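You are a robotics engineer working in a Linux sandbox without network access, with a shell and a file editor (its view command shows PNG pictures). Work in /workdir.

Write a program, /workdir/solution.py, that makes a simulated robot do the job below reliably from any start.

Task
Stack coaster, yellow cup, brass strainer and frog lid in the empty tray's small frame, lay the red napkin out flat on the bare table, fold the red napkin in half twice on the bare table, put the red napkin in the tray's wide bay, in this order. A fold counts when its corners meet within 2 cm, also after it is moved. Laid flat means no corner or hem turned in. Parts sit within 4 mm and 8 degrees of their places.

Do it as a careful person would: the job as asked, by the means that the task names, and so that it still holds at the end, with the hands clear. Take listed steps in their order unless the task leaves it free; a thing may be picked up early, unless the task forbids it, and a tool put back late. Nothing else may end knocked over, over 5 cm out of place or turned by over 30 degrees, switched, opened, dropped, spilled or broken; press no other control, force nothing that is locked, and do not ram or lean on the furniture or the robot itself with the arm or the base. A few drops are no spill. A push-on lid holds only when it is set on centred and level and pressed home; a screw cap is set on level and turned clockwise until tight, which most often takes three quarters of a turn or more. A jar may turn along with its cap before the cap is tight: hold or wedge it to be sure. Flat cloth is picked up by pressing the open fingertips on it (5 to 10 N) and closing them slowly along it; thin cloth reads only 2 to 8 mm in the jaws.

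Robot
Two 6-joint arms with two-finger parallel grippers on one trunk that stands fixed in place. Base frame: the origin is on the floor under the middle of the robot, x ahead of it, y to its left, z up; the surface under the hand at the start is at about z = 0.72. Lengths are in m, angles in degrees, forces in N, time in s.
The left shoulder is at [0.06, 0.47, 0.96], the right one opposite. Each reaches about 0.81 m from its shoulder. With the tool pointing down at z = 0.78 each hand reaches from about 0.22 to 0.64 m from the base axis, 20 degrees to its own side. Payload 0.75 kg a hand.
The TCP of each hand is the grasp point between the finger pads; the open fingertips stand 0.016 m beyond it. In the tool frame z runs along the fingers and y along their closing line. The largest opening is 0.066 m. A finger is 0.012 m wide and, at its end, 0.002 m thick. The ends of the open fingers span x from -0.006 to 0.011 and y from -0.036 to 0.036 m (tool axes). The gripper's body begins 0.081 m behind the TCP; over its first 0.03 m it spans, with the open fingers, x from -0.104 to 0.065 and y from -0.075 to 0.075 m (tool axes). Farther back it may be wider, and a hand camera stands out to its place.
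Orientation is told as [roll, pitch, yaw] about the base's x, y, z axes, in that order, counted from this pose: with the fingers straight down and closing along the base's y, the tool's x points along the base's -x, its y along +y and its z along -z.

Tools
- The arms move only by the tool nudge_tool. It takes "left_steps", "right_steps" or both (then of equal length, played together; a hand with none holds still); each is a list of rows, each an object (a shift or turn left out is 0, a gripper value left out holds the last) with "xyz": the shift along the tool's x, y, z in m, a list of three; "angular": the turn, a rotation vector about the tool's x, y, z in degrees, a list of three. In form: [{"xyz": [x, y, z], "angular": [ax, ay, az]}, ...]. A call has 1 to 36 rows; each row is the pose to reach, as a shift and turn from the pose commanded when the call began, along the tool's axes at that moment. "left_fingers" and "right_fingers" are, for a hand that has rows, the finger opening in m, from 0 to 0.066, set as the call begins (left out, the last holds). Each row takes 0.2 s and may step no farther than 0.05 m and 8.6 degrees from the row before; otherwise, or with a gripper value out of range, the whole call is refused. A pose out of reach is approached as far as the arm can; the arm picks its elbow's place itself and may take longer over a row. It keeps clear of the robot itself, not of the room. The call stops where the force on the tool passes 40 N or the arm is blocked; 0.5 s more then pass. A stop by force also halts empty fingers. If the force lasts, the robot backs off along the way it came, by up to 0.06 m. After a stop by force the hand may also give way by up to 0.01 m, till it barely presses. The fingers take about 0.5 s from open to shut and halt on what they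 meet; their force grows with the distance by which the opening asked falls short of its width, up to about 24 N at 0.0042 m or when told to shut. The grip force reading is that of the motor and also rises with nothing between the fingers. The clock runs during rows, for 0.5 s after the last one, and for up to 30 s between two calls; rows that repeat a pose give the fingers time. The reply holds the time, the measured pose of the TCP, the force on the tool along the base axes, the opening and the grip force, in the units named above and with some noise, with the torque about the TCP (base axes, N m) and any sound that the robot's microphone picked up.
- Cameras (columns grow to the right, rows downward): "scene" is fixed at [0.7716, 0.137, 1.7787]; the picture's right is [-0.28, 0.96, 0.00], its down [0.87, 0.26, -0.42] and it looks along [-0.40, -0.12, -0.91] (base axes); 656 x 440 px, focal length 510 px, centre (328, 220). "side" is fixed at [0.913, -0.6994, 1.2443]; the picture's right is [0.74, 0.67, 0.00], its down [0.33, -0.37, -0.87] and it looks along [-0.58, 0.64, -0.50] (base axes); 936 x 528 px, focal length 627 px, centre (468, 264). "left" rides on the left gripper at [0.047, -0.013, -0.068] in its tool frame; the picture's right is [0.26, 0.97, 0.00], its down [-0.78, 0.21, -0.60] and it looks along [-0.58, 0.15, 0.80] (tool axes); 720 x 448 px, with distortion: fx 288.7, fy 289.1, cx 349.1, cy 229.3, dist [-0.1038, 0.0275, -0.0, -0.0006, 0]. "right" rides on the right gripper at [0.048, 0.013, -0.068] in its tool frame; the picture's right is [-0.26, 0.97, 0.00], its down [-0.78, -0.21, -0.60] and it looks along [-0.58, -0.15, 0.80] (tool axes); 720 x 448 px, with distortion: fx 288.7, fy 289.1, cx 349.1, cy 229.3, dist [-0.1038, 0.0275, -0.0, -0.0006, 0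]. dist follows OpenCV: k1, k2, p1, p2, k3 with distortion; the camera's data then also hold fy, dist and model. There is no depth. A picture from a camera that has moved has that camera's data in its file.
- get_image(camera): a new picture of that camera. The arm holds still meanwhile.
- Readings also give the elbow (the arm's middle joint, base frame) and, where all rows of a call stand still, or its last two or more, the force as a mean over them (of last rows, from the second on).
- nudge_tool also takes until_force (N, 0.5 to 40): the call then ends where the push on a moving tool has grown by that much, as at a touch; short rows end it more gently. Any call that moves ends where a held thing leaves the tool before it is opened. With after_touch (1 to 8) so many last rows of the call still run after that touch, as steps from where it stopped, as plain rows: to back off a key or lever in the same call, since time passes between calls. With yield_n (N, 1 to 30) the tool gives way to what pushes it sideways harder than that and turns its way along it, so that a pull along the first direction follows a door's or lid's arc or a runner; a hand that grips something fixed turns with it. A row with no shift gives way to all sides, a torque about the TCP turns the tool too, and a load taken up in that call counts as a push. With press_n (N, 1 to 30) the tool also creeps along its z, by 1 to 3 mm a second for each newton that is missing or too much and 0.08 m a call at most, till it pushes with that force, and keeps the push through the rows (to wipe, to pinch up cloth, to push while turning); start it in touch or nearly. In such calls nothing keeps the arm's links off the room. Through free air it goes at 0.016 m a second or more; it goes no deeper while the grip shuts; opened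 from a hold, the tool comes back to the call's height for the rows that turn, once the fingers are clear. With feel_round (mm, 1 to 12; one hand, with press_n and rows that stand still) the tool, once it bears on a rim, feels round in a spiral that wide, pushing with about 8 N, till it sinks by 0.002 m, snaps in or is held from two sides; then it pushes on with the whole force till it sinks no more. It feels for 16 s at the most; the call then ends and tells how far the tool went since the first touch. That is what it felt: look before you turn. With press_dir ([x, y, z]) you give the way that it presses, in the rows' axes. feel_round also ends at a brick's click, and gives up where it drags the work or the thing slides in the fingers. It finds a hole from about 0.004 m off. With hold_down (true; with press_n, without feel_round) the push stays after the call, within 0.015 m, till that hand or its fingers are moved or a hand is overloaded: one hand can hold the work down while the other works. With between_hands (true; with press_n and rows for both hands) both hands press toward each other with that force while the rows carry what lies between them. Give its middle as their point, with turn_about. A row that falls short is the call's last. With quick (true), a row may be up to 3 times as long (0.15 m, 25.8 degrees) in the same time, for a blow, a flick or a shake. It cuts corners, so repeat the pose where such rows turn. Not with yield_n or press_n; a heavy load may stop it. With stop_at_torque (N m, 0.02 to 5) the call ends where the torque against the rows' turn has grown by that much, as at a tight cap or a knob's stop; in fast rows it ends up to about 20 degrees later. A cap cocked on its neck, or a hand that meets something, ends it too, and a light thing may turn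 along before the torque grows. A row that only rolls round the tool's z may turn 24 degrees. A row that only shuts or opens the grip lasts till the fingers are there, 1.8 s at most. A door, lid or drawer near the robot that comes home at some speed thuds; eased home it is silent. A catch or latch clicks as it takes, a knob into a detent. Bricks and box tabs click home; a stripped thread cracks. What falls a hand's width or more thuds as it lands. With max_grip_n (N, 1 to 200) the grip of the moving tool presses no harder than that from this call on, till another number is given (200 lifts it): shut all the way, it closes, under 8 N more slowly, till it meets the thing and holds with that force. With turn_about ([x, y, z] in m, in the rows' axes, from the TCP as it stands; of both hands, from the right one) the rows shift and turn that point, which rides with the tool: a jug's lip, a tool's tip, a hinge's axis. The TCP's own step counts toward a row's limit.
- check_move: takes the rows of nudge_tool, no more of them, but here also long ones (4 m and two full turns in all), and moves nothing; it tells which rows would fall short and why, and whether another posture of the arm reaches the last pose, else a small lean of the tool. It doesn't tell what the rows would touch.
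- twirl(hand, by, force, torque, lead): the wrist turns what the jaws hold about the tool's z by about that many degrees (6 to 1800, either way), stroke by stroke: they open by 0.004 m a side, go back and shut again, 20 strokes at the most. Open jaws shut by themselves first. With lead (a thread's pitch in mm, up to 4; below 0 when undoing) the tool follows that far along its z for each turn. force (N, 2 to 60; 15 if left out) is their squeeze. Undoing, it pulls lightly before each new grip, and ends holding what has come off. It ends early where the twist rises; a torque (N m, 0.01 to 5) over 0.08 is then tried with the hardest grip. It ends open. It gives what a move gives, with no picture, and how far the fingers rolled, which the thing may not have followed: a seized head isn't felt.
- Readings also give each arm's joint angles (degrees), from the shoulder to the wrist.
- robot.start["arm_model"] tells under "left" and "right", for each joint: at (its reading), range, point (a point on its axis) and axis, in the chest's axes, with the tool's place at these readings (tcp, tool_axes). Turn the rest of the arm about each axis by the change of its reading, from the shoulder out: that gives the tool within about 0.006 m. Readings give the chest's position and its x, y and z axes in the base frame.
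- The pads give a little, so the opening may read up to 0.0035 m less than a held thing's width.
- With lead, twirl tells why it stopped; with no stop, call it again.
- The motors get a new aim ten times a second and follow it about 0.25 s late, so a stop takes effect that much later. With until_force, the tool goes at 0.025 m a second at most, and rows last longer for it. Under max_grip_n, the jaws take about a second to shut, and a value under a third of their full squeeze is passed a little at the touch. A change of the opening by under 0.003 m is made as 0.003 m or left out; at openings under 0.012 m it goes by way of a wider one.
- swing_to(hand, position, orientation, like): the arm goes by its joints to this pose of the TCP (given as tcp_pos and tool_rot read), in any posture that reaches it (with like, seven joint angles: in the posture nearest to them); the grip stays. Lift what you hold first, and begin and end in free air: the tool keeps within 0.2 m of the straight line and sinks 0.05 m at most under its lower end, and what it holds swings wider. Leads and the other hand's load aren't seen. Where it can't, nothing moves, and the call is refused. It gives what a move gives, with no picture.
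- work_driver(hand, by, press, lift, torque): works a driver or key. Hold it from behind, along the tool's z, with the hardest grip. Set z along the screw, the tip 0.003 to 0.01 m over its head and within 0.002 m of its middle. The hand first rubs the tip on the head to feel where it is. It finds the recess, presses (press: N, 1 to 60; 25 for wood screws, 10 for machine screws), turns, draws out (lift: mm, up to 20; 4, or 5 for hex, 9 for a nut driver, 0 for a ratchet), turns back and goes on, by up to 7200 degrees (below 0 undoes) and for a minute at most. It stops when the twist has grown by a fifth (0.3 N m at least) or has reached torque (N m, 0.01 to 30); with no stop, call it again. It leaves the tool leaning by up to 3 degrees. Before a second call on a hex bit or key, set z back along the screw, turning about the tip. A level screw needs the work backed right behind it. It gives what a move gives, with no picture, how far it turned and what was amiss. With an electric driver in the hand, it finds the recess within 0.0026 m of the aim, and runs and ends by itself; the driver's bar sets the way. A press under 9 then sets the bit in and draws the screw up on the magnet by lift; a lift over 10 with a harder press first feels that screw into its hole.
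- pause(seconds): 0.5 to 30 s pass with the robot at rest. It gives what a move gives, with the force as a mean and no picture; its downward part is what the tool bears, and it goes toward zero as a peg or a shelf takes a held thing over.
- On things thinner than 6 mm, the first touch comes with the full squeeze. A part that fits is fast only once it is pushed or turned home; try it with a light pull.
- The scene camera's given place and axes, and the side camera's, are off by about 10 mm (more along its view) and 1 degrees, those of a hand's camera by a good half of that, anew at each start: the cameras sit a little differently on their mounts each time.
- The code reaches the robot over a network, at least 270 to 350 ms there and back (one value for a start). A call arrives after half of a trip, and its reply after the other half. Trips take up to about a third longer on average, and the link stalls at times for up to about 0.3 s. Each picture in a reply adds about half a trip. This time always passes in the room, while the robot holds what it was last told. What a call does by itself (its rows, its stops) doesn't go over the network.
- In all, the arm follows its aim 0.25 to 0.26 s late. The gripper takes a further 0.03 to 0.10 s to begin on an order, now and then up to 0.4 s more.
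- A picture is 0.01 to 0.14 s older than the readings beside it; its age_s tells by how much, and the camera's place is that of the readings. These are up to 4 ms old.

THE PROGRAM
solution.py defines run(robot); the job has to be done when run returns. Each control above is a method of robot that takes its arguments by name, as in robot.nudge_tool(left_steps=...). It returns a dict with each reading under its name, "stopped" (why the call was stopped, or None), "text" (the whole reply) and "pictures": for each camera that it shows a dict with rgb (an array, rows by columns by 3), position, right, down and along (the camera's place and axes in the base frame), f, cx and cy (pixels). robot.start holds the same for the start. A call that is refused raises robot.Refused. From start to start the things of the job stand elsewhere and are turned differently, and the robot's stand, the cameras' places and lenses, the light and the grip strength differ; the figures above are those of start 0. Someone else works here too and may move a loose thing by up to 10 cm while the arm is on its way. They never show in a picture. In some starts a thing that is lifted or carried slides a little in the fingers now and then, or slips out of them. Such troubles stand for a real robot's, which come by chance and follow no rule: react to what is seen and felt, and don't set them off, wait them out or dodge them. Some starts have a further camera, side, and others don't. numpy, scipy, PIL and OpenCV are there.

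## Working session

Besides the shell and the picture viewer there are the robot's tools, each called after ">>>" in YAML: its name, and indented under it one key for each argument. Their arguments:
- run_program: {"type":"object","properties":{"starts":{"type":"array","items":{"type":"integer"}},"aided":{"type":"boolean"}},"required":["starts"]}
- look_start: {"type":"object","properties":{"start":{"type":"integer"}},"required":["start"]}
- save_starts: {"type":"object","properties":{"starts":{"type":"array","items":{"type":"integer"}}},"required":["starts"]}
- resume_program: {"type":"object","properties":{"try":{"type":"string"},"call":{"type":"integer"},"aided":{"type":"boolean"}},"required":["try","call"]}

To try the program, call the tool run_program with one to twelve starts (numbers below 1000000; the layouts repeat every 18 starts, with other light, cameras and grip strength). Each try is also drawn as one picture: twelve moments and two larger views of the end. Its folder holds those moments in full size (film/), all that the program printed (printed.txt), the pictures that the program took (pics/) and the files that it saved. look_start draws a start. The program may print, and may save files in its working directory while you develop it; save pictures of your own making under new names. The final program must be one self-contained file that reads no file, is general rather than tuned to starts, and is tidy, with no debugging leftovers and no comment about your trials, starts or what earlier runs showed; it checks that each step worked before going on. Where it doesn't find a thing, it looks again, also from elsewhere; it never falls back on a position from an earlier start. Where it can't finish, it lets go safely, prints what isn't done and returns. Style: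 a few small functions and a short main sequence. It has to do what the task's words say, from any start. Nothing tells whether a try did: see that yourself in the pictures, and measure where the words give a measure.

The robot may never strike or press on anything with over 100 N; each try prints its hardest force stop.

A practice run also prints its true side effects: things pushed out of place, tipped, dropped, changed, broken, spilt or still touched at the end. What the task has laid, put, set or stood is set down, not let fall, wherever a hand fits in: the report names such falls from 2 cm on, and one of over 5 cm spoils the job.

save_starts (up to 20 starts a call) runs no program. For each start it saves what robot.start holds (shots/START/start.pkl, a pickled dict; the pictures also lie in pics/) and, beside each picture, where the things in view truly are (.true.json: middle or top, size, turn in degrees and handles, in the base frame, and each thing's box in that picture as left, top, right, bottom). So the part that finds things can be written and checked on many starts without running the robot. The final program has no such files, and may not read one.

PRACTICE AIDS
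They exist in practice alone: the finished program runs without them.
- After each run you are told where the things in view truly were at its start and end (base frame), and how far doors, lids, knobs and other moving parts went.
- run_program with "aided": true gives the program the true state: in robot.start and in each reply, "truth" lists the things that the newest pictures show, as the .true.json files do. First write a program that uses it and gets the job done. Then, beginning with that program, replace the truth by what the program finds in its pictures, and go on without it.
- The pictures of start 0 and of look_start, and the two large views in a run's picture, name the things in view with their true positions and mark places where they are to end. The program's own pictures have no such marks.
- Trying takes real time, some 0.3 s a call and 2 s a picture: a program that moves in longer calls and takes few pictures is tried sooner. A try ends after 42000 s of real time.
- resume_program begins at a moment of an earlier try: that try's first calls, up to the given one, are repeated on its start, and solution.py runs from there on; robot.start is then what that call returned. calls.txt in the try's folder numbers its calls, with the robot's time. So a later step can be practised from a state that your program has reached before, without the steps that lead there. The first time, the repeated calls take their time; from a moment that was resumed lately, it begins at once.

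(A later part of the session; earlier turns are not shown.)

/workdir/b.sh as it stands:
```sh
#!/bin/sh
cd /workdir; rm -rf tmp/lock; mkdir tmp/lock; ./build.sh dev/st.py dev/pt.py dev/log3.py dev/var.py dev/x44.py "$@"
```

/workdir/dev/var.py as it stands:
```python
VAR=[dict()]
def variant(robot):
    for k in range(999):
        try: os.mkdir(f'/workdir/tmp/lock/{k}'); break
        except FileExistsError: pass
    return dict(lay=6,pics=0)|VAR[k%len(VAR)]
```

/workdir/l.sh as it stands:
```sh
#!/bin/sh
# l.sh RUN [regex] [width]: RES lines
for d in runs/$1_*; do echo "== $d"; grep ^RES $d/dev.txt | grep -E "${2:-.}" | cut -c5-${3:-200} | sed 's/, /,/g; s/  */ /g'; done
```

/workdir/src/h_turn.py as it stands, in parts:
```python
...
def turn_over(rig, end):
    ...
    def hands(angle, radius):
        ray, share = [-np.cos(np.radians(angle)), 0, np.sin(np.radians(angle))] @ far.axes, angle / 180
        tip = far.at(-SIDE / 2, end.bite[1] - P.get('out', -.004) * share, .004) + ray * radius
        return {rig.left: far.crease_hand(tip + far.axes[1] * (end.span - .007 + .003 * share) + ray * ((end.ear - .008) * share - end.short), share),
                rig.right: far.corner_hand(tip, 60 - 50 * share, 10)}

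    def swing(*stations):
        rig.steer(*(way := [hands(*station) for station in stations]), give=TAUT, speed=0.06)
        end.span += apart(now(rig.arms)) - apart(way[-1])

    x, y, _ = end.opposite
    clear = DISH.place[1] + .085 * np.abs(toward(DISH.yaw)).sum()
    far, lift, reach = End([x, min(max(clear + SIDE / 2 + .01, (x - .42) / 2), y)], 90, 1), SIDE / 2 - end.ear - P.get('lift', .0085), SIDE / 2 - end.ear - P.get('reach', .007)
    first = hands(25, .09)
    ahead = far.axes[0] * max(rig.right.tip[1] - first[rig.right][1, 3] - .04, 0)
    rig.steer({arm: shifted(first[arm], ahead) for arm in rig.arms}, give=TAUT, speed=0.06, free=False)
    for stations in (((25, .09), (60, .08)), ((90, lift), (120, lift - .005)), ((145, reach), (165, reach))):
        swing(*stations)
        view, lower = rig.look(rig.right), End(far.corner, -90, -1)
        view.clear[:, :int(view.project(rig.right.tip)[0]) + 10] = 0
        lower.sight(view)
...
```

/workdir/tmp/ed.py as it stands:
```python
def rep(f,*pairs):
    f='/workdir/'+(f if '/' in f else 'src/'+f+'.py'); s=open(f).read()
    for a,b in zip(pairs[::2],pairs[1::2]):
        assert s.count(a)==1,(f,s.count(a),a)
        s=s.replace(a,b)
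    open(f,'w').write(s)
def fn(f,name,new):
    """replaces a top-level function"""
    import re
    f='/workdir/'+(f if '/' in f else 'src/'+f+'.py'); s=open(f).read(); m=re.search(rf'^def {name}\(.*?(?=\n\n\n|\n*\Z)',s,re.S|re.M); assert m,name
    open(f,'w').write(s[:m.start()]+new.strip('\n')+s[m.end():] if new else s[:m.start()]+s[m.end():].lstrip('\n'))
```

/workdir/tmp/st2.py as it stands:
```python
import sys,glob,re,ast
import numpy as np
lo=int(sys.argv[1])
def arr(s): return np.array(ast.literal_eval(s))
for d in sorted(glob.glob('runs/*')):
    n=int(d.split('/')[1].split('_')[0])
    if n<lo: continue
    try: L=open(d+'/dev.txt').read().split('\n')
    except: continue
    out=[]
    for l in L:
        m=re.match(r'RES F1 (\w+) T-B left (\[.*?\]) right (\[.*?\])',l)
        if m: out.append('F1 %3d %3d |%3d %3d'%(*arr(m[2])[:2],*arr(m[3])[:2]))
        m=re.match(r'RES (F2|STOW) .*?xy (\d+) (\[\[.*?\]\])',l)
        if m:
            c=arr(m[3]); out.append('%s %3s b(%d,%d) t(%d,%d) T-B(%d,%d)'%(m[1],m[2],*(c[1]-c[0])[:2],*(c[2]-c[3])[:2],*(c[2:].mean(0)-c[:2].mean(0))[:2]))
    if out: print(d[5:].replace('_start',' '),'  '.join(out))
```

```bash
cd /workdir/tmp; python3 - <<'E'
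from ed import *
rep('h_turn',"P.get('out', -.004)","P.get('out', -.005)","P.get('lift', .0085)","P.get('lift', .008)","P.get('reach', .007)","P.get('reach', .006)")
E
cd ..; ./b.sh; cp -r src bak/src_235; head -1 dev/var.py; timeout 200 python3 tmp/dry3.py 16 2>&1 | tail -3 | cut -c1-200
```

```text
2297 solution.py
VAR=[dict()]
16 [ 0.305 -0.026] | pin hd-90 t31>-80 | sli hd-41 t52>96 | sli | sli | sli | far | far | far | far | off | 
    y0.036 | pin hd-270 t15>43 | sli hd-0 t55>-126 | sli | sli | sli | up | lay | lay | lay | off
```

>>> run_program:
  starts: [350,351,352,353,354,355,356,357,358,359,360,372]
  aided: true

```text
start 350: the program ran to its end; ended at 640 s after 338 calls; force stops 0; side effects: none; picture: runs/235_start350/film.png
truly, at the start (base frame, m): wooden coaster middle [0.657, 0.248, 0.728], turned 128.0 degrees; yellow guest cup middle [0.572, 0.064, 0.745], turned -69.0 degrees; brass strainer middle [0.431, 0.086, 0.736], turned 15.0 degrees; frog lid middle [0.372, -0.037, 0.737], turned 28.0 degrees; red napkin middle [0.461, -0.353, 0.738], its own corners [[0.388, -0.277, 0.749], [0.378, -0.414, 0.748], [0.536, -0.43, 0.725], [0.537, -0.28, 0.73]], 31% lying open; bare table top [0.493, 0.04, 0.72], turned -90.0 degrees; tray's wide bay top [0.385, 0.364, 0.726], turned -90.0 degrees; guest tray middle [0.385, 0.32, 0.728], turned -90.0 degrees; bamboo dish middle [0.464, -0.354, 0.731], turned -92.0 degrees
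truly, at the end (base frame, m): wooden coaster middle [0.385, 0.225, 0.734], turned -89.0 degrees; yellow guest cup middle [0.385, 0.224, 0.765], turned -109.0 degrees; brass strainer middle [0.386, 0.223, 0.784], turned 24.0 degrees; frog lid middle [0.385, 0.224, 0.811], turned 85.0 degrees; red napkin middle [0.402, 0.363, 0.731], its own corners [[0.466, 0.437, 0.727], [0.468, 0.42, 0.727], [0.462, 0.434, 0.728], [0.467, 0.434, 0.727]], 26% lying open; bare table top [0.493, 0.04, 0.72], turned -90.0 degrees; tray's wide bay top [0.385, 0.364, 0.726], turned -90.0 degrees; guest tray middle [0.385, 0.32, 0.728], turned -90.0 degrees; bamboo dish middle [0.464, -0.354, 0.731], turned -92.0 degrees
truly, parts that move: tea scale tare button slides from 0 (shut) to 2 (open) mm: -0 at the start, -0 to -0 on the way, -0 at the end

start 351: the program ran to its end; ended at 940 s after 514 calls; force stops 0; side effects: none; picture: runs/235_start351/film.png
truly, at the start (base frame, m): wooden coaster middle [0.688, 0.188, 0.728], turned -2.0 degrees; yellow guest cup middle [0.61, -0.067, 0.745], turned -25.0 degrees; brass strainer middle [0.486, -0.085, 0.736], turned -78.0 degrees; frog lid middle [0.357, -0.051, 0.737], turned 148.0 degrees; red napkin middle [0.455, -0.385, 0.738], its own corners [[0.392, -0.301, 0.749], [0.366, -0.436, 0.748], [0.521, -0.471, 0.725], [0.539, -0.322, 0.73]], 32% lying open; bare table top [0.493, -0.06, 0.72], turned -90.0 degrees; tray's wide bay top [0.385, 0.264, 0.726], turned -90.0 degrees; bamboo dish middle [0.458, -0.387, 0.731], turned -98.0 degrees; guest tray middle [0.385, 0.22, 0.728], turned -90.0 degrees; box lid middle [0.62, -0.63, 0.806], turned -85.0 degrees; gift box middle [0.62, -0.63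, 0.768], turned -85.0 degrees; spare wooden slat middle [0.691, 0.285, 0.886], turned -90.0 degrees
truly, at the end (base frame, m): wooden coaster middle [0.352, 0.143, 0.734], turned 82.0 degrees; yellow guest cup middle [0.351, 0.143, 0.765], turned 9.0 degrees; brass strainer middle [0.35, 0.142, 0.784], turned -26.0 degrees; frog lid middle [0.351, 0.142, 0.811], turned -158.0 degrees; red napkin middle [0.377, 0.277, 0.732], its own corners [[0.444, 0.342, 0.729], [0.443, 0.333, 0.727], [0.456, 0.318, 0.738], [0.455, 0.326, 0.727]], 26% lying open; bare table top [0.493, -0.06, 0.72], turned -90.0 degrees; tray's wide bay top [0.37, 0.278, 0.726], turned -98.0 degrees; guest tray middle [0.364, 0.235, 0.728], turned -98.0 degrees; bamboo dish middle [0.458, -0.387, 0.731], turned -98.0 degrees

start 352: the program ran to its end; ended at 765 s after 426 calls; force stops 0; side effects: none; picture: runs/235_start352/film.png
truly, at the start (base frame, m): wooden coaster middle [0.609, 0.159, 0.728], turned -112.0 degrees; yellow guest cup middle [0.548, 0.054, 0.745], turned -56.0 degrees; brass strainer middle [0.45, -0.07, 0.736], turned -137.0 degrees; frog lid middle [0.358, -0.062, 0.737], turned 112.0 degrees; red napkin middle [0.438, -0.402, 0.738], its own corners [[0.39, -0.308, 0.749], [0.342, -0.437, 0.748], [0.489, -0.497, 0.725], [0.532, -0.353, 0.73]], 31% lying open; bare table top [0.493, -0.06, 0.72], turned -90.0 degrees; tray's wide bay top [0.385, 0.264, 0.726], turned -90.0 degrees; bamboo dish middle [0.441, -0.404, 0.731], turned -108.0 degrees; guest tray middle [0.385, 0.22, 0.728], turned -90.0 degrees; box lid middle [0.62, -0.63, 0.806], turned -85.0 degrees; gift box middle [0.62, -0.63, 0.768], turned -85.0 degrees;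 tea serving jug middle [0.813, -0.369, 0.764], turned -130.0 degrees; spare wooden slat middle [0.691, 0.285, 0.886], turned -90.0 degrees; black tasting cup middle [0.824, -0.23, 0.756], turned 125.0 degrees
truly, at the end (base frame, m): wooden coaster middle [0.386, 0.128, 0.734], turned -90.0 degrees; yellow guest cup middle [0.385, 0.129, 0.765], turned -91.0 degrees; brass strainer middle [0.384, 0.128, 0.784], turned -170.0 degrees; frog lid middle [0.385, 0.129, 0.811], turned 86.0 degrees; red napkin middle [0.393, 0.26, 0.729], its own corners [[0.462, 0.336, 0.73], [0.463, 0.328, 0.729], [0.454, 0.316, 0.737], [0.455, 0.327, 0.73]], 27% lying open; bare table top [0.493, -0.06, 0.72], turned -90.0 degrees; tray's wide bay top [0.385, 0.266, 0.726], turned -90.0 degrees; guest tray middle [0.385, 0.222, 0.728], turned -90.0 degrees; bamboo dish middle [0.441, -0.404, 0.731], turned -108.0 degrees

start 353: the program ran to its end; ended at 786 s after 433 calls; force stops 1, the hardest at 41 N; side effects: none; picture: runs/235_start353/film.png
truly, at the start (base frame, m): wooden coaster middle [0.56, 0.356, 0.728], turned -164.0 degrees; yellow guest cup middle [0.623, 0.19, 0.745], turned 65.0 degrees; brass strainer middle [0.452, 0.204, 0.736], turned 111.0 degrees; frog lid middle [0.376, 0.208, 0.737], turned -87.0 degrees; red napkin middle [0.473, -0.171, 0.738], its own corners [[0.427, -0.076, 0.749], [0.376, -0.204, 0.748], [0.52, -0.268, 0.725], [0.568, -0.125, 0.73]], 31% lying open; bare table top [0.493, 0.14, 0.72], turned -90.0 degrees; tray's wide bay top [0.385, 0.464, 0.726], turned -90.0 degrees; bamboo dish middle [0.475, -0.173, 0.731], turned -110.0 degrees; guest tray middle [0.385, 0.42, 0.728], turned -90.0 degrees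; spare wooden slat middle [0.692, 0.485, 0.886], turned -90.0 degrees
truly, at the end (base frame, m): wooden coaster middle [0.384, 0.325, 0.734], turned -90.0 degrees; yellow guest cup middle [0.385, 0.324, 0.765], turned 26.0 degrees; brass strainer middle [0.385, 0.325, 0.784], turned 115.0 degrees; frog lid middle [0.384, 0.325, 0.811], turned -51.0 degrees; red napkin middle [0.395, 0.428, 0.741], its own corners [[0.44, 0.475, 0.727], [0.443, 0.441, 0.727], [0.414, 0.538, 0.734], [0.454, 0.531, 0.727]], 28% lying open; bare table top [0.493, 0.14, 0.72], turned -90.0 degrees; tray's wide bay top [0.385, 0.464, 0.726], turned -90.0 degrees; guest tray middle [0.385, 0.42, 0.728], turned -90.0 degrees; bamboo dish middle [0.475, -0.173, 0.731], turned -110.0 degrees
truly, parts that move: tea scale tare button slides from 0 (shut) to 2 (open) mm: -0 at the start, -0 to -0 on the way, -0 at the end

start 354: the program ran to its end; ended at 900 s after 452 calls; force stops 0; side effects: none; picture: runs/235_start354/film.png
truly, at the start (base frame, m): wooden coaster middle [0.642, 0.348, 0.728], turned 148.0 degrees; yellow guest cup middle [0.649, 0.216, 0.745], turned 34.0 degrees; brass strainer middle [0.412, 0.226, 0.736], turned 47.0 degrees; frog lid middle [0.557, 0.168, 0.737], turned 86.0 degrees; red napkin middle [0.606, -0.19, 0.738], its own corners [[0.508, -0.15, 0.749], [0.556, -0.28, 0.748], [0.706, -0.231, 0.725], [0.646, -0.093, 0.73]], 32% lying open; bare table top [0.593, 0.14, 0.72], turned -90.0 degrees; tray's wide bay top [0.485, 0.464, 0.726], turned -90.0 degrees; guest tray middle [0.485, 0.42, 0.728], turned -90.0 degrees; spare wooden slat middle [0.791, 0.485, 0.886], turned -90.0 degrees; bamboo dish middle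 [0.609, -0.19, 0.731], turned -68.0 degrees; white tea cup middle [0.802, 0.558, 0.872], turned 145.0 degrees
truly, at the end (base frame, m): wooden coaster middle [0.485, 0.326, 0.734], turned -89.0 degrees; yellow guest cup middle [0.486, 0.326, 0.765], turned -2.0 degrees; brass strainer middle [0.487, 0.326, 0.784], turned 61.0 degrees; frog lid middle [0.486, 0.327, 0.811], turned 113.0 degrees; red napkin middle [0.486, 0.455, 0.731], its own corners [[0.547, 0.53, 0.729], [0.539, 0.541, 0.727], [0.562, 0.501, 0.727], [0.533, 0.519, 0.729]], 28% lying open; bare table top [0.593, 0.14, 0.72], turned -90.0 degrees; tray's wide bay top [0.485, 0.464, 0.726], turned -90.0 degrees
truly, parts that move: tea scale tare button slides from 0 (shut) to 2 (open) mm: -0 at the start, -0 to -0 on the way, -0 at the end

start 355: the program ran to its end; ended at 508 s after 280 calls; force stops 0; side effects: none; picture: runs/235_start355/film.png
truly, at the start (base frame, m): wooden coaster middle [0.427, 0.164, 0.728], turned 154.0 degrees; yellow guest cup middle [0.625, 0.213, 0.745], turned 80.0 degrees; brass strainer middle [0.518, 0.205, 0.736], turned 169.0 degrees; frog lid middle [0.614, 0.353, 0.737], turned -107.0 degrees; red napkin middle [0.493, -0.187, 0.738], its own corners [[0.414, -0.117, 0.749], [0.416, -0.255, 0.748], [0.574, -0.259, 0.725], [0.563, -0.109, 0.73]], 31% lying open; bare table top [0.493, 0.14, 0.72], turned -90.0 degrees; tray's wide bay top [0.385, 0.464, 0.726], turned -90.0 degrees; spare wooden slat middle [0.692, 0.485, 0.886], turned -90.0 degrees; guest tray middle [0.385, 0.42, 0.728], turned -90.0 degrees; white tea cup middle [0.702, 0.558, 0.872], turned 145.0 degrees; purple-banded tea cup middle [0.665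, 0.635, 0.876], turned 171.0 degrees; bamboo dish middle [0.496, -0.188, 0.731], turned -87.0 degrees; white-rimmed tasting cup middle [0.795, 0.253, 0.754], turned -160.0 degrees; two-frog rock figurine middle [0.781, 0.522, 0.823], turned -90.0 degrees; frog tomato figurine middle [0.775, 0.596, 0.873], turned -143.0 degrees; rose-glazed tea cup middle [0.73, 0.636, 0.837], turned -135.0 degrees
truly, at the end (base frame, m): wooden coaster middle [0.386, 0.325, 0.734], turned -90.0 degrees; yellow guest cup middle [0.386, 0.324, 0.765], turned 42.0 degrees; brass strainer middle [0.386, 0.323, 0.784], turned 173.0 degrees; frog lid middle [0.385, 0.324, 0.811], turned -70.0 degrees; red napkin middle [0.383, 0.105, 0.724], its own corners [[0.484, 0.256, 0.739], [0.273, 0.208, 0.721], [0.271, -0.047, 0.721], [0.535, 0.004, 0.73]], 87% lying open; bare table top [0.493, 0.14, 0.72], turned -90.0 degrees; tray's wide bay top [0.385, 0.464, 0.726], turned -90.0 degrees; guest tray middle [0.385, 0.42, 0.728], turned -90.0 degrees; bamboo dish middle [0.496, -0.188, 0.731], turned -87.0 degrees
truly, parts that move: tea scale tare button slides from 0 (shut) to 2 (open) mm: -0 at the start, -0 to -0 on the way, -0 at the end

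start 356: the program ran to its end; ended at 484 s after 280 calls; force stops 0; side effects: none; picture: runs/235_start356/film.png
truly, at the start (base frame, m): wooden coaster middle [0.545, 0.385, 0.728], turned -138.0 degrees; yellow guest cup middle [0.568, 0.152, 0.745], turned 175.0 degrees; brass strainer middle [0.452, 0.167, 0.736], turned -127.0 degrees; frog lid middle [0.362, 0.115, 0.737], turned -78.0 degrees; red napkin middle [0.384, -0.202, 0.738], its own corners [[0.315, -0.122, 0.749], [0.299, -0.259, 0.748], [0.456, -0.283, 0.725], [0.464, -0.133, 0.73]], 31% lying open; bare table top [0.493, 0.14, 0.72], turned -90.0 degrees; tray's wide bay top [0.385, 0.464, 0.726], turned -90.0 degrees; guest tray middle [0.385, 0.42, 0.728], turned -90.0 degrees; spare wooden slat middle [0.691, 0.485, 0.886], turned -90.0 degrees; white tea cup middle [0.702, 0.558, 0.872], turned 145.0 degrees; bamboo dish middle [0.387, -0.203, 0.731], turned -94.0 degrees; purple-banded tea cup middle [0.665, 0.635, 0.876], turned 171.0 degrees; two-frog rock figurine middle [0.781, 0.523, 0.823], turned -90.0 degrees; white-rimmed tasting cup middle [0.795, 0.253, 0.754], turned -160.0 degrees; wide white-rimmed tea cup middle [0.76, 0.582, 0.838], turned -176.0 degrees; frog tomato figurine middle [0.775, 0.596, 0.873], turned -143.0 degrees
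truly, at the end (base frame, m): wooden coaster middle [0.394, 0.303, 0.737], turned -89.0 degrees; yellow guest cup middle [0.316, 0.304, 0.754], turned -69.0 degrees; brass strainer middle [0.452, 0.167, 0.736], turned -127.0 degrees; frog lid middle [0.362, 0.115, 0.737], turned -78.0 degrees; red napkin middle [0.384, -0.202, 0.738], its own corners [[0.315, -0.122, 0.749], [0.299, -0.259, 0.748], [0.456, -0.283, 0.725], [0.464, -0.133, 0.73]], 31% lying open; bare table top [0.493, 0.14, 0.72], turned -90.0 degrees; tray's wide bay top [0.365, 0.442, 0.726], turned -89.0 degrees; bamboo dish middle [0.387, -0.203, 0.731], turned -94.0 degrees; guest tray middle [0.366, 0.398, 0.728], turned -89.0 degrees; moss-glazed tasting cup middle [0.799, 0.069, 0.754], turned 150.0 degrees
truly, parts that move: tea scale tare button slides from 0 (shut) to 2 (open) mm: -0 at the start, -0 to -0 on the way, -0 at the end

start 357: the program ran to its end; ended at 738 s after 400 calls; force stops 0; side effects: none; picture: runs/235_start357/film.png
truly, at the start (base frame, m): wooden coaster middle [0.642, 0.342, 0.728], turned 5.0 degrees; yellow guest cup middle [0.613, 0.081, 0.745], turned -7.0 degrees; brass strainer middle [0.472, 0.174, 0.736], turned 147.0 degrees; frog lid middle [0.515, 0.046, 0.737], turned 133.0 degrees; red napkin middle [0.484, -0.222, 0.738], its own corners [[0.42, -0.137, 0.749], [0.394, -0.273, 0.748], [0.549, -0.308, 0.725], [0.568, -0.159, 0.73]], 31% lying open; bare table top [0.543, 0.09, 0.72], turned -90.0 degrees; tray's wide bay top [0.435, 0.414, 0.726], turned -90.0 degrees; guest tray middle [0.435, 0.37, 0.728], turned -90.0 degrees; bamboo dish middle [0.486, -0.223, 0.731], turned -99.0 degrees; spare wooden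 slat middle [0.742, 0.435, 0.886], turned -90.0 degrees; white tea cup middle [0.752, 0.508, 0.872], turned 145.0 degrees
truly, at the end (base frame, m): wooden coaster middle [0.436, 0.276, 0.734], turned 90.0 degrees; yellow guest cup middle [0.435, 0.276, 0.765], turned -38.0 degrees; brass strainer middle [0.434, 0.277, 0.784], turned 155.0 degrees; frog lid middle [0.434, 0.276, 0.811], turned 169.0 degrees; red napkin middle [0.455, 0.384, 0.737], its own corners [[0.415, 0.381, 0.727], [0.432, 0.351, 0.728], [0.498, 0.487, 0.727], [0.506, 0.439, 0.727]], 29% lying open; bare table top [0.543, 0.09, 0.72], turned -90.0 degrees; tray's wide bay top [0.435, 0.414, 0.726], turned -90.0 degrees; guest tray middle [0.435, 0.37, 0.728], turned -90.0 degrees; bamboo dish middle [0.486, -0.223, 0.731], turned -99.0 degrees
truly, parts that move: tea scale tare button slides from 0 (shut) to 2 (open) mm: -0 at the start, -0 to -0 on the way, -0 at the end

start 358: the program ran to its end; ended at 724 s after 405 calls; force stops 0; side effects: none; picture: runs/235_start358/film.png
truly, at the start (base frame, m): wooden coaster middle [0.504, 0.226, 0.728], turned 80.0 degrees; yellow guest cup middle [0.518, -0.031, 0.745], turned -127.0 degrees; brass strainer middle [0.461, 0.059, 0.736], turned -8.0 degrees; frog lid middle [0.292, 0.017, 0.737], turned 68.0 degrees; red napkin middle [0.444, -0.344, 0.738], its own corners [[0.369, -0.27, 0.749], [0.364, -0.408, 0.748], [0.522, -0.419, 0.725], [0.518, -0.268, 0.73]], 31% lying open; bare table top [0.443, -0.01, 0.72], turned -90.0 degrees; tray's wide bay top [0.335, 0.314, 0.726], turned -90.0 degrees; guest tray middle [0.335, 0.27, 0.728], turned -90.0 degrees; bamboo dish middle [0.447, -0.345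, 0.731], turned -90.0 degrees; spare wooden slat middle [0.641, 0.335, 0.886], turned -90.0 degrees
truly, at the end (base frame, m): wooden coaster middle [0.336, 0.172, 0.734], turned 91.0 degrees; yellow guest cup middle [0.335, 0.171, 0.765], turned -89.0 degrees; brass strainer middle [0.336, 0.17, 0.784], turned -12.0 degrees; frog lid middle [0.336, 0.172, 0.811], turned 43.0 degrees; red napkin middle [0.314, 0.254, 0.746], its own corners [[0.326, 0.088, 0.722], [0.35, 0.201, 0.74], [0.398, 0.383, 0.727], [0.315, 0.284, 0.727]], 33% lying open; bare table top [0.443, -0.01, 0.72], turned -90.0 degrees; tray's wide bay top [0.335, 0.309, 0.726], turned -90.0 degrees; guest tray middle [0.335, 0.265, 0.728], turned -90.0 degrees; bamboo dish middle [0.447, -0.345, 0.731], turned -90.0 degrees
truly, parts that move: tea scale tare button slides from 0 (shut) to 2 (open) mm: -0 at the start, -0 to -0 on the way, -0 at the end

start 359: the program ran to its end; ended at 634 s after 347 calls; force stops 1, the hardest at 44 N; side effects: none; picture: runs/235_start359/film.png
truly, at the start (base frame, m): wooden coaster middle [0.534, 0.303, 0.728], turned 107.0 degrees; yellow guest cup middle [0.534, 0.176, 0.745], turned 163.0 degrees; brass strainer middle [0.458, 0.067, 0.736], turned 55.0 degrees; frog lid middle [0.287, 0.162, 0.737], turned -83.0 degrees; red napkin middle [0.323, -0.311, 0.738], its own corners [[0.264, -0.223, 0.749], [0.231, -0.357, 0.748], [0.383, -0.4, 0.725], [0.41, -0.252, 0.73]], 31% lying open; bare table top [0.443, 0.09, 0.72], turned -90.0 degrees; tray's wide bay top [0.335, 0.414, 0.726], turned -90.0 degrees; guest tray middle [0.335, 0.37, 0.728], turned -90.0 degrees; bamboo dish middle [0.325, -0.312, 0.731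], turned -102.0 degrees; spare wooden slat middle [0.642, 0.435, 0.886], turned -90.0 degrees; white tea cup middle [0.652, 0.508, 0.872], turned 145.0 degrees
truly, at the end (base frame, m): wooden coaster middle [0.337, 0.277, 0.734], turned -90.0 degrees; yellow guest cup middle [0.336, 0.275, 0.767], turned 159.0 degrees; brass strainer middle [0.337, 0.277, 0.786], turned 71.0 degrees; frog lid middle [0.337, 0.278, 0.813], turned -45.0 degrees; red napkin middle [0.343, 0.416, 0.731], its own corners [[0.416, 0.484, 0.728], [0.415, 0.474, 0.727], [0.414, 0.463, 0.735], [0.413, 0.47, 0.729]], 26% lying open; bare table top [0.443, 0.09, 0.72], turned -90.0 degrees; tray's wide bay top [0.335, 0.414, 0.726], turned -90.0 degrees; bamboo dish middle [0.326, -0.312, 0.731], turned -102.0 degrees; guest tray middle [0.335, 0.37, 0.728], turned -90.0 degrees
truly, parts that move: tea scale tare button slides from 0 (shut) to 2 (open) mm: -0 at the start, -0 to -0 on the way, -0 at the end

start 360: the program ran to its end; ended at 899 s after 499 calls; force stops 0; side effects: none; picture: runs/235_start360/film.png
truly, at the start (base frame, m): wooden coaster middle [0.597, 0.286, 0.728], turned 164.0 degrees; yellow guest cup middle [0.587, 0.156, 0.745], turned 103.0 degrees; brass strainer middle [0.428, 0.124, 0.736], turned 94.0 degrees; frog lid middle [0.366, 0.035, 0.737], turned -45.0 degrees; red napkin middle [0.399, -0.296, 0.738], its own corners [[0.318, -0.228, 0.749], [0.323, -0.365, 0.748], [0.481, -0.365, 0.725], [0.466, -0.215, 0.73]], 31% lying open; bare table top [0.493, 0.04, 0.72], turned -90.0 degrees; tray's wide bay top [0.385, 0.364, 0.726], turned -90.0 degrees; guest tray middle [0.385, 0.32, 0.728], turned -90.0 degrees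; bamboo dish middle [0.401, -0.297, 0.731], turned -86.0 degrees
truly, at the end (base frame, m): wooden coaster middle [0.387, 0.225, 0.734], turned -90.0 degrees; yellow guest cup middle [0.387, 0.224, 0.765], turned 151.0 degrees; brass strainer middle [0.387, 0.225, 0.784], turned 97.0 degrees; frog lid middle [0.387, 0.224, 0.811], turned 4.0 degrees; red napkin middle [0.405, 0.344, 0.742], its own corners [[0.386, 0.39, 0.727], [0.474, 0.345, 0.727], [0.445, 0.436, 0.728], [0.45, 0.436, 0.727]], 24% lying open; bare table top [0.493, 0.04, 0.72], turned -90.0 degrees; tray's wide bay top [0.385, 0.364, 0.726], turned -90.0 degrees; guest tray middle [0.385, 0.32, 0.728], turned -90.0 degrees; bamboo dish middle [0.402, -0.297, 0.731], turned -86.0 degrees
truly, parts that move: tea scale tare button slides from 0 (shut) to 2 (open) mm: -0 at the start, -0 to -0 on the way, -0 at the end

start 372: the program ran to its end; ended at 909 s after 447 calls; force stops 0; side effects: none; picture: runs/235_start372/film.png
truly, at the start (base frame, m): wooden coaster middle [0.642, 0.348, 0.728], turned 148.0 degrees; yellow guest cup middle [0.649, 0.216, 0.745], turned 34.0 degrees; brass strainer middle [0.412, 0.226, 0.736], turned 47.0 degrees; frog lid middle [0.557, 0.168, 0.737], turned 86.0 degrees; red napkin middle [0.606, -0.19, 0.738], its own corners [[0.508, -0.15, 0.749], [0.556, -0.28, 0.748], [0.706, -0.231, 0.725], [0.646, -0.093, 0.73]], 32% lying open; bare table top [0.593, 0.14, 0.72], turned -90.0 degrees; tray's wide bay top [0.485, 0.464, 0.726], turned -90.0 degrees; guest tray middle [0.485, 0.42, 0.728], turned -90.0 degrees
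truly, at the end (base frame, m): wooden coaster middle [0.484, 0.326, 0.734], turned -90.0 degrees; red napkin middle [0.49, 0.381, 0.755], its own corners [[0.494, 0.256, 0.721], [0.578, 0.378, 0.739], [0.486, 0.545, 0.727], [0.46, 0.437, 0.727]], 40% lying open; bare table top [0.593, 0.14, 0.72], turned -90.0 degrees; tray's wide bay top [0.485, 0.464, 0.726], turned -90.0 degrees
```

```bash
cd /workdir; python3 tmp/st2.py 235; ./l.sh 235 'Trouble|Error|stroked' 160
```

```text
235 350 F1  14  11 |  5  11  F2  19 b(11,10) t(-7,-2) T-B(-1,12)  STOW  17 b(-2,17) t(5,0) T-B(-2,5)
235 351 F1   5   7 |  0  18  F2  17 b(7,8) t(-4,6) T-B(11,-6)  STOW  26 b(1,9) t(-1,8) T-B(13,-15)
235 352 F1  10   1 | 11  11  F2  12 b(8,4) t(-3,9) T-B(-6,-1)  STOW  21 b(-1,8) t(1,11) T-B(-9,-10)
235 353 F1  11  13 |  4  17  F2  33 b(15,18) t(-1,-2) T-B(25,-4)  STOW 101 b(-3,34) t(40,-7) T-B(-7,76)
235 354 F1  11 -11 |-16 -15  F2  38 b(16,-7) t(-30,10) T-B(8,-13)  STOW  46 b(8,-11) t(-29,18) T-B(4,-25)
235 357 F1   3   7 |  2   9  F2  20 b(1,8) t(-10,5) T-B(-6,10)  STOW 151 b(-17,31) t(8,-48) T-B(78,97)
235 358 F1   5  17 | 14  29  F2  27 b(4,19) t(14,-12) T-B(9,-8)  STOW 303 b(-24,-113) t(-83,-99) T-B(18,189)
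235 359 F1   9  13 | 10  12  F2  13 b(8,10) t(-12,5) T-B(0,-5)  STOW  21 b(1,10) t(-1,7) T-B(-3,-12)
235 360 F1   5   8 | 11  14  F2  11 b(4,9) t(-5,3) T-B(-6,1)  STOW  98 b(-88,45) t(5,0) T-B(17,68)
235 372 F1  -7 -21 |-44 -18  F2  70 b(-8,-22) t(-69,14) T-B(-31,4)  STOW 289 b(-84,-122) t(-26,-108) T-B(-63,174)
== runs/235_start350
== runs/235_start351
 stroked right [-22,24,4] [3,16,15] [4,3,10,15] 0.0299
 stroked right [-21,25,-1] [10,12,1] [4,3,10,1] 0.0299
 stroked right [-18,26,-1] [10,17,1] [5,3,10,1] 0.0183
 stroked right [-16,27,-1] [10,18,1] [5,3,9,1] 0.0141
 stroked right [-26,22,4] [0,11,13] [4,3,9,13] 0.0299
 stroked right [-24,23,-1] [5,8,1] [4,3,9,1] 0.0299
 stroked right [-22,24,-2] [4,13,1] [5,3,9,1] 0.02
 stroked right [-20,24,-1] [3,15,1] [5,3,9,1] 0.0143
== runs/235_start352
== runs/235_start353
== runs/235_start354
== runs/235_start355
 stroked left [29,-20,3] [23,11,1] [19,1,1,7] 0.0297
 stroked left [30,-23,1] [24,10,1] [19,1,1,7] 0.0297
 stroked left [32,-26,0] [29,6,2] [19,2,1,7] 0.0202
 stroked left [32,-26,0] [30,5,2] [19,2,1,7] 0.0134
 stroked left [30,-21,1] [21,20,1] [19,1,1,11] 0.0297
 stroked left [33,-24,0] [24,17,5] [19,5,1,11] 0.0297
 stroked left [33,-24,-1] [28,15,5] [19,5,1,11] 0.0202
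 stroked left [34,-25,-1] [31,12,4] [19,4,1,10] 0.0137
lay_out Trouble the napkin does not lie flat
Trouble the napkin does not lie flat
== runs/235_start356
Trouble the cup does not sit in its place
== runs/235_start357
Trouble the napkin has come unfolded
== runs/235_start358
Trouble the napkin has come unfolded
== runs/235_start359
== runs/235_start360
Trouble the napkin has come unfolded
== runs/235_start372
Trouble the napkin has come unfolded
```

```bash
cd /workdir; for s in 357 360 352; do echo == $s; sed -n '/RES F2/,$p' runs/235_start$s/dev.txt | grep "^RES" | grep -vE "overview|state|eased" | cut -c4-200 | sed 's/, /,/g'; done
```

```text
== 357
 F2 True 3D 20 xy 20 [[3,-9,1],[4,-1,3],[-8,8,1],[2,3,4]]
 room 3D 20 xy 20 [[3,-9,1],[4,-1,3],[-8,8,1],[2,3,4]] [44,-287,2]
 end -1 [480,84] -84 [[9,-1,1],[1,-3,3],[-9,8,1],[-3,-1,4]]
  crease [-6,136]
  pinched 0.0018 hd-264 t24>67 [33,124,6] moved [[3,-5,0],[2,-6,0],[1,-7,0],[-3,5,0]] [(127,-11.2),(127,-11.1),(127,-11.3),(124,-11.9)]
  sight ([-11,-9],[[22,3,1],[14,1,5],[2,14,1],[5,16,4]])
  slide hd26 t51>-106 [73,51,-7] [-14,115,18] [[22,3,1],[14,1,6],[0,17,1],[3,18,3]]
  slide hd27 t51>-105 [73,48,0] [47,116,6] [[22,3,1],[14,1,6],[-1,25,1],[3,20,3]]
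  slide hd30 t54>-109 [73,53,2] [49,114,27] [[22,3,1],[14,1,6],[-1,26,1],[3,17,3]]
  slide hd6 t45>-91 [65,40,-6] [51,29,17] [[22,3,1],[14,0,5],[29,-4,33],[31,2,42]]
  taken True [0.0018,0.0018] [[-23,49,-11],[-25,52,-21],[-27,5,-30],[-23,1,-32]] [63,29,104,56]
 end -1 [477,91] -83 [[19,-8,1],[11,-11,2],[-2,-3,1],[2,-1,4]]
  crease [-5,130]
  pinched 0.0018 hd-263 t26>60 [36,112,5] moved [[3,-6,0],[3,-7,0],[3,-7,0],[2,-8,-1]] [(123,-13.2),(125,-12.9),(124,-13.9),(114,-15.5)]
  sight ([-5,-19],[[27,4,1],[19,1,3],[3,11,1],[6,10,3]])
  slide hd5 t54>-121 [62,65,-12] [-12,112,17] [[27,4,1],[18,1,5],[-1,14,1],[1,14,2]]
  slide hd12 t57>-121 [65,66,-2] [48,113,6] [[27,4,1],[19,1,5],[-1,26,1],[2,19,1]]
  slide hd15 t60>-125 [64,73,1] [51,110,29] [[27,4,1],[19,1,5],[1,33,1],[5,27,1]]
  slide hd7 t49>-91 [72,41,-14] [48,32,9] [[27,4,1],[19,1,6],[45,4,4],[26,2,29]]
  taken True [0.0023,0.0018] [[-27,38,-13],[-29,39,-23],[-25,11,3],[-23,1,-40]] [60,32,99,56]
  carry up 0.0023 hd7 t30>7 [-26,-324,188] [[18,26,206],[16,37,204],[-25,12,3],[-24,1,-39]]
  carry lay 0.0023 hd-0 t30>-9 [-5,-30,158] [[74,19,124],[96,44,115],[-27,11,3],[-24,-1,-38]]
  carry lay 0.0023 hd-0 t31>-64 [21,31,102] [[54,-5,100],[72,19,83],[-26,9,4],[-24,0,-39]]
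  carry lay 0.0023 hd0 t42>-72 [45,73,26] [[62,-58,62],[75,-35,39],[-24,8,6],[-22,0,-39]]
  off [424,368] [[9,-15,8],[-9,15,7],[83,73,7],[75,121,7]] tip [43,119,73]
 STOW 3D 151 xy 151 [[-31,-64,8],[-48,-33,7],[43,25,7],[35,73,7]] box [-61,-151] [63,73] (0.29,0.766)
 Trouble the napkin has come unfolded
== 360
 F2 True 3D 11 xy 11 [[1,-5,1],[5,4,4],[-6,2,3],[-1,-1,5]]
  tow [437,-54] [0,-28] [[497,29],[493,20],[493,21],[487,23]]
 room 3D 11 xy 11 [[1,-3,1],[5,6,4],[-6,0,3],[1,-2,4]] [106,-296,3]
 end -1 [492,23] -85 [[3,-1,1],[-6,-6,4],[-1,4,3],[2,-1,4]]
  crease [-13,137]
  pinched 0.0019 hd-265 t24>66 [25,122,10] moved [[0,-1,0],[0,-1,0],[0,-1,0],[0,1,1]] [(129,-11.0),(130,-11.0),(126,-11.6),(125,-11.7)]
  sight ([-7,-5],[[10,2,2],[1,-1,5],[5,12,2],[7,11,4]])
  slide hd29 t65>-116 [78,68,-7] [-13,110,17] [[10,2,2],[1,-1,5],[4,13,2],[6,13,4]]
  slide hd29 t64>-116 [77,66,4] [48,110,6] [[10,3,1],[1,0,5],[4,15,2],[6,12,4]]
  slide hd30 t65>-116 [78,66,2] [49,111,24] [[10,2,2],[1,-1,5],[3,18,2],[5,11,4]]
  slide hd6 t53>-92 [75,43,-11] [50,29,14] [[11,2,3],[2,-1,8],[22,-5,27],[23,0,36]]
  taken True [0.0019,0.0019] [[-24,48,-26],[-26,50,-37],[-29,6,-33],[-24,2,-36]] [60,29,97,56]
 end -1 [492,23] -87 [[3,-2,1],[-5,-7,3],[2,-4,3],[3,0,5]]
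  crease [-4,137]
  pinched 0.0017 hd-267 t21>52 [36,127,4] moved [[1,0,0],[-1,1,0],[-2,5,0],[-3,8,0]] [(128,-13.2),(128,-13.1),(127,-13.8),(127,-13.8)]
  sight ([-7,-4],[[10,2,2],[1,-2,5],[4,9,3],[5,15,5]])
  slide hd26 t65>-119 [76,71,-6] [-13,112,19] [[10,2,2],[1,-2,5],[4,9,3],[4,15,5]]
  slide hd27 t65>-118 [76,69,4] [48,110,6] [[10,2,1],[1,-1,5],[4,13,2],[7,14,4]]
  slide hd27 t65>-119 [76,68,2] [48,113,24] [[10,2,1],[1,-1,5],[4,13,2],[6,12,4]]
  slide hd3 t53>-94 [73,45,-11] [50,31,14] [[11,2,2],[1,-1,7],[24,4,41],[28,7,46]]
  taken True [0.0019,0.0017] [[-26,49,-26],[-29,52,-37],[-25,4,-37],[-20,0,-37]] [60,31,100,56]
 end -1 [490,23] -88 [[4,-3,1],[-5,-7,4],[-1,0,4],[-1,6,5]]
  crease [-7,138]
  pinched 0.0019 hd-268 t20>50 [35,129,6] moved [[1,-1,1],[0,0,0],[0,0,0],[-1,3,0]] [(129,-13.1),(131,-12.9),(129,-13.3),(129,-13.9)]
  sight ([-5,-6],[[10,3,2],[1,-1,6],[2,12,3],[2,21,4]])
  slide hd1 t58>-123 [68,69,-13] [-11,114,16] [[10,3,2],[1,-1,7],[2,14,2],[2,22,4]]
  slide hd6 t60>-124 [69,71,-1] [47,116,5] [[10,2,2],[1,-1,6],[0,20,2],[3,21,4]]
  slide hd11 t62>-125 [69,74,2] [51,113,29] [[10,2,2],[1,-1,6],[0,24,4],[2,22,10]]
  slide hd2 t53>-96 [73,46,-11] [48,34,7] [[10,2,2],[1,-1,7],[17,3,29],[17,7,33]]
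  taken True [0.0019,0.0019] [[-29,44,-29],[-31,46,-40],[-26,3,-42],[-22,0,-42]] [59,34,101,56]
  carry up 0.0019 hd2 t31>1 [20,-336,196] [[22,46,213],[17,56,211],[-25,4,-39],[-20,-5,-38]]
  carry lay 0.0019 hd-0 t30>-8 [-4,-30,157] [[26,82,152],[81,98,116],[-24,4,-41],[-20,-4,-40]]
  carry lay 0.0019 hd-0 t31>-65 [21,30,101] [[-47,41,98],[46,69,61],[-23,1,-42],[-19,-6,-41]]
  carry lay 0.0019 hd0 t42>-72 [44,74,27] [[-34,-24,55],[46,10,8],[-23,1,-41],[-20,-6,-42]]
  off [431,367] [[44,-23,7],[-44,23,7],[20,68,7],[15,68,8]] tip [-15,67,74]
 STOW 3D 98 xy 98 [[35,-57,7],[-53,-12,7],[11,34,7],[6,34,8]] box [-51,-76] [82,72] (0.24,0.774)
 Trouble the napkin has come unfolded
== 352
 F2 True 3D 13 xy 12 [[-1,-1,2],[7,3,6],[-5,4,3],[-2,-5,11]]
  tow [379,-57] [0,-113] [[444,-65],[436,-68],[436,-75],[432,-65]]
 room 3D 13 xy 12 [[-1,0,2],[7,3,6],[-5,3,3],[-1,-7,11]] [45,-293,5]
 end -1 [441,-70] -88 [[-2,5,2],[-5,-3,6],[-5,9,3],[5,5,11]]
  crease [-4,136]
  pinched 0.0027 hd-268 t13>23 [41,121,7] moved [[2,-3,1],[2,-2,0],[2,-3,0],[1,0,0]] [(129,-10.8),(132,-10.8),(125,-12.1),(122,-12.3)]
  sight ([-9,1],[[9,8,2],[6,1,5],[5,12,3],[15,11,10]])
  slide hd21 t55>-110 [79,52,4] [-11,99,26] [[8,12,3],[6,5,6],[6,16,3],[15,16,10]]
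  slide hd25 t55>-108 [75,50,18] [48,100,6] [[8,12,2],[6,4,6],[6,15,3],[16,14,11]]
  slide hd26 t56>-111 [77,53,16] [48,102,24] [[9,10,1],[7,0,3],[8,11,2],[16,10,9]]
  slide hd2 t50>-95 [64,43,12] [52,28,21] [[39,-6,36],[35,-9,43],[38,-1,41],[51,0,45]]
  taken True [0.0029,0.0023] [[-28,0,-22],[-30,-4,-31],[-23,-3,-26],[-23,-8,-17]] [63,28,95,56]
  carry up 0.0029 hd-4 t38>-17 [-44,-326,177] [[-29,1,-24],[-31,-2,-32],[-23,-2,-27],[-22,-6,-18]]
  carry lay 0.0029 hd0 t30>-9 [-4,-29,158] [[-29,1,-24],[-31,-2,-33],[-24,-2,-27],[-23,-6,-18]]
  carry lay 0.0029 hd-0 t31>-64 [19,30,101] [[-29,-1,-24],[-29,-5,-32],[-22,-4,-27],[-21,-10,-19]]
  carry lay 0.0029 hd0 t42>-72 [45,73,26] [[-30,-3,-24],[-31,-7,-32],[-24,-7,-27],[-23,-11,-18]]
  off [470,335] [[1,-4,9],[-1,4,10],[-8,-5,10],[-9,-16,17]] tip [-47,4,75]
 STOW 3D 22 xy 21 [[5,1,9],[4,9,10],[-4,0,10],[-5,-11,17]] box [-64,-77] [77,70] (0.27,0.743)
```

```bash
cd /workdir; python3 tmp/crop.py '235_357 235_360 235_352 235_350' 'taken:-1:left:0 taken:-1:right:-1 taken:-1:right:0' 3 '(0,0,720,448)'
```

```text
(no output)
```

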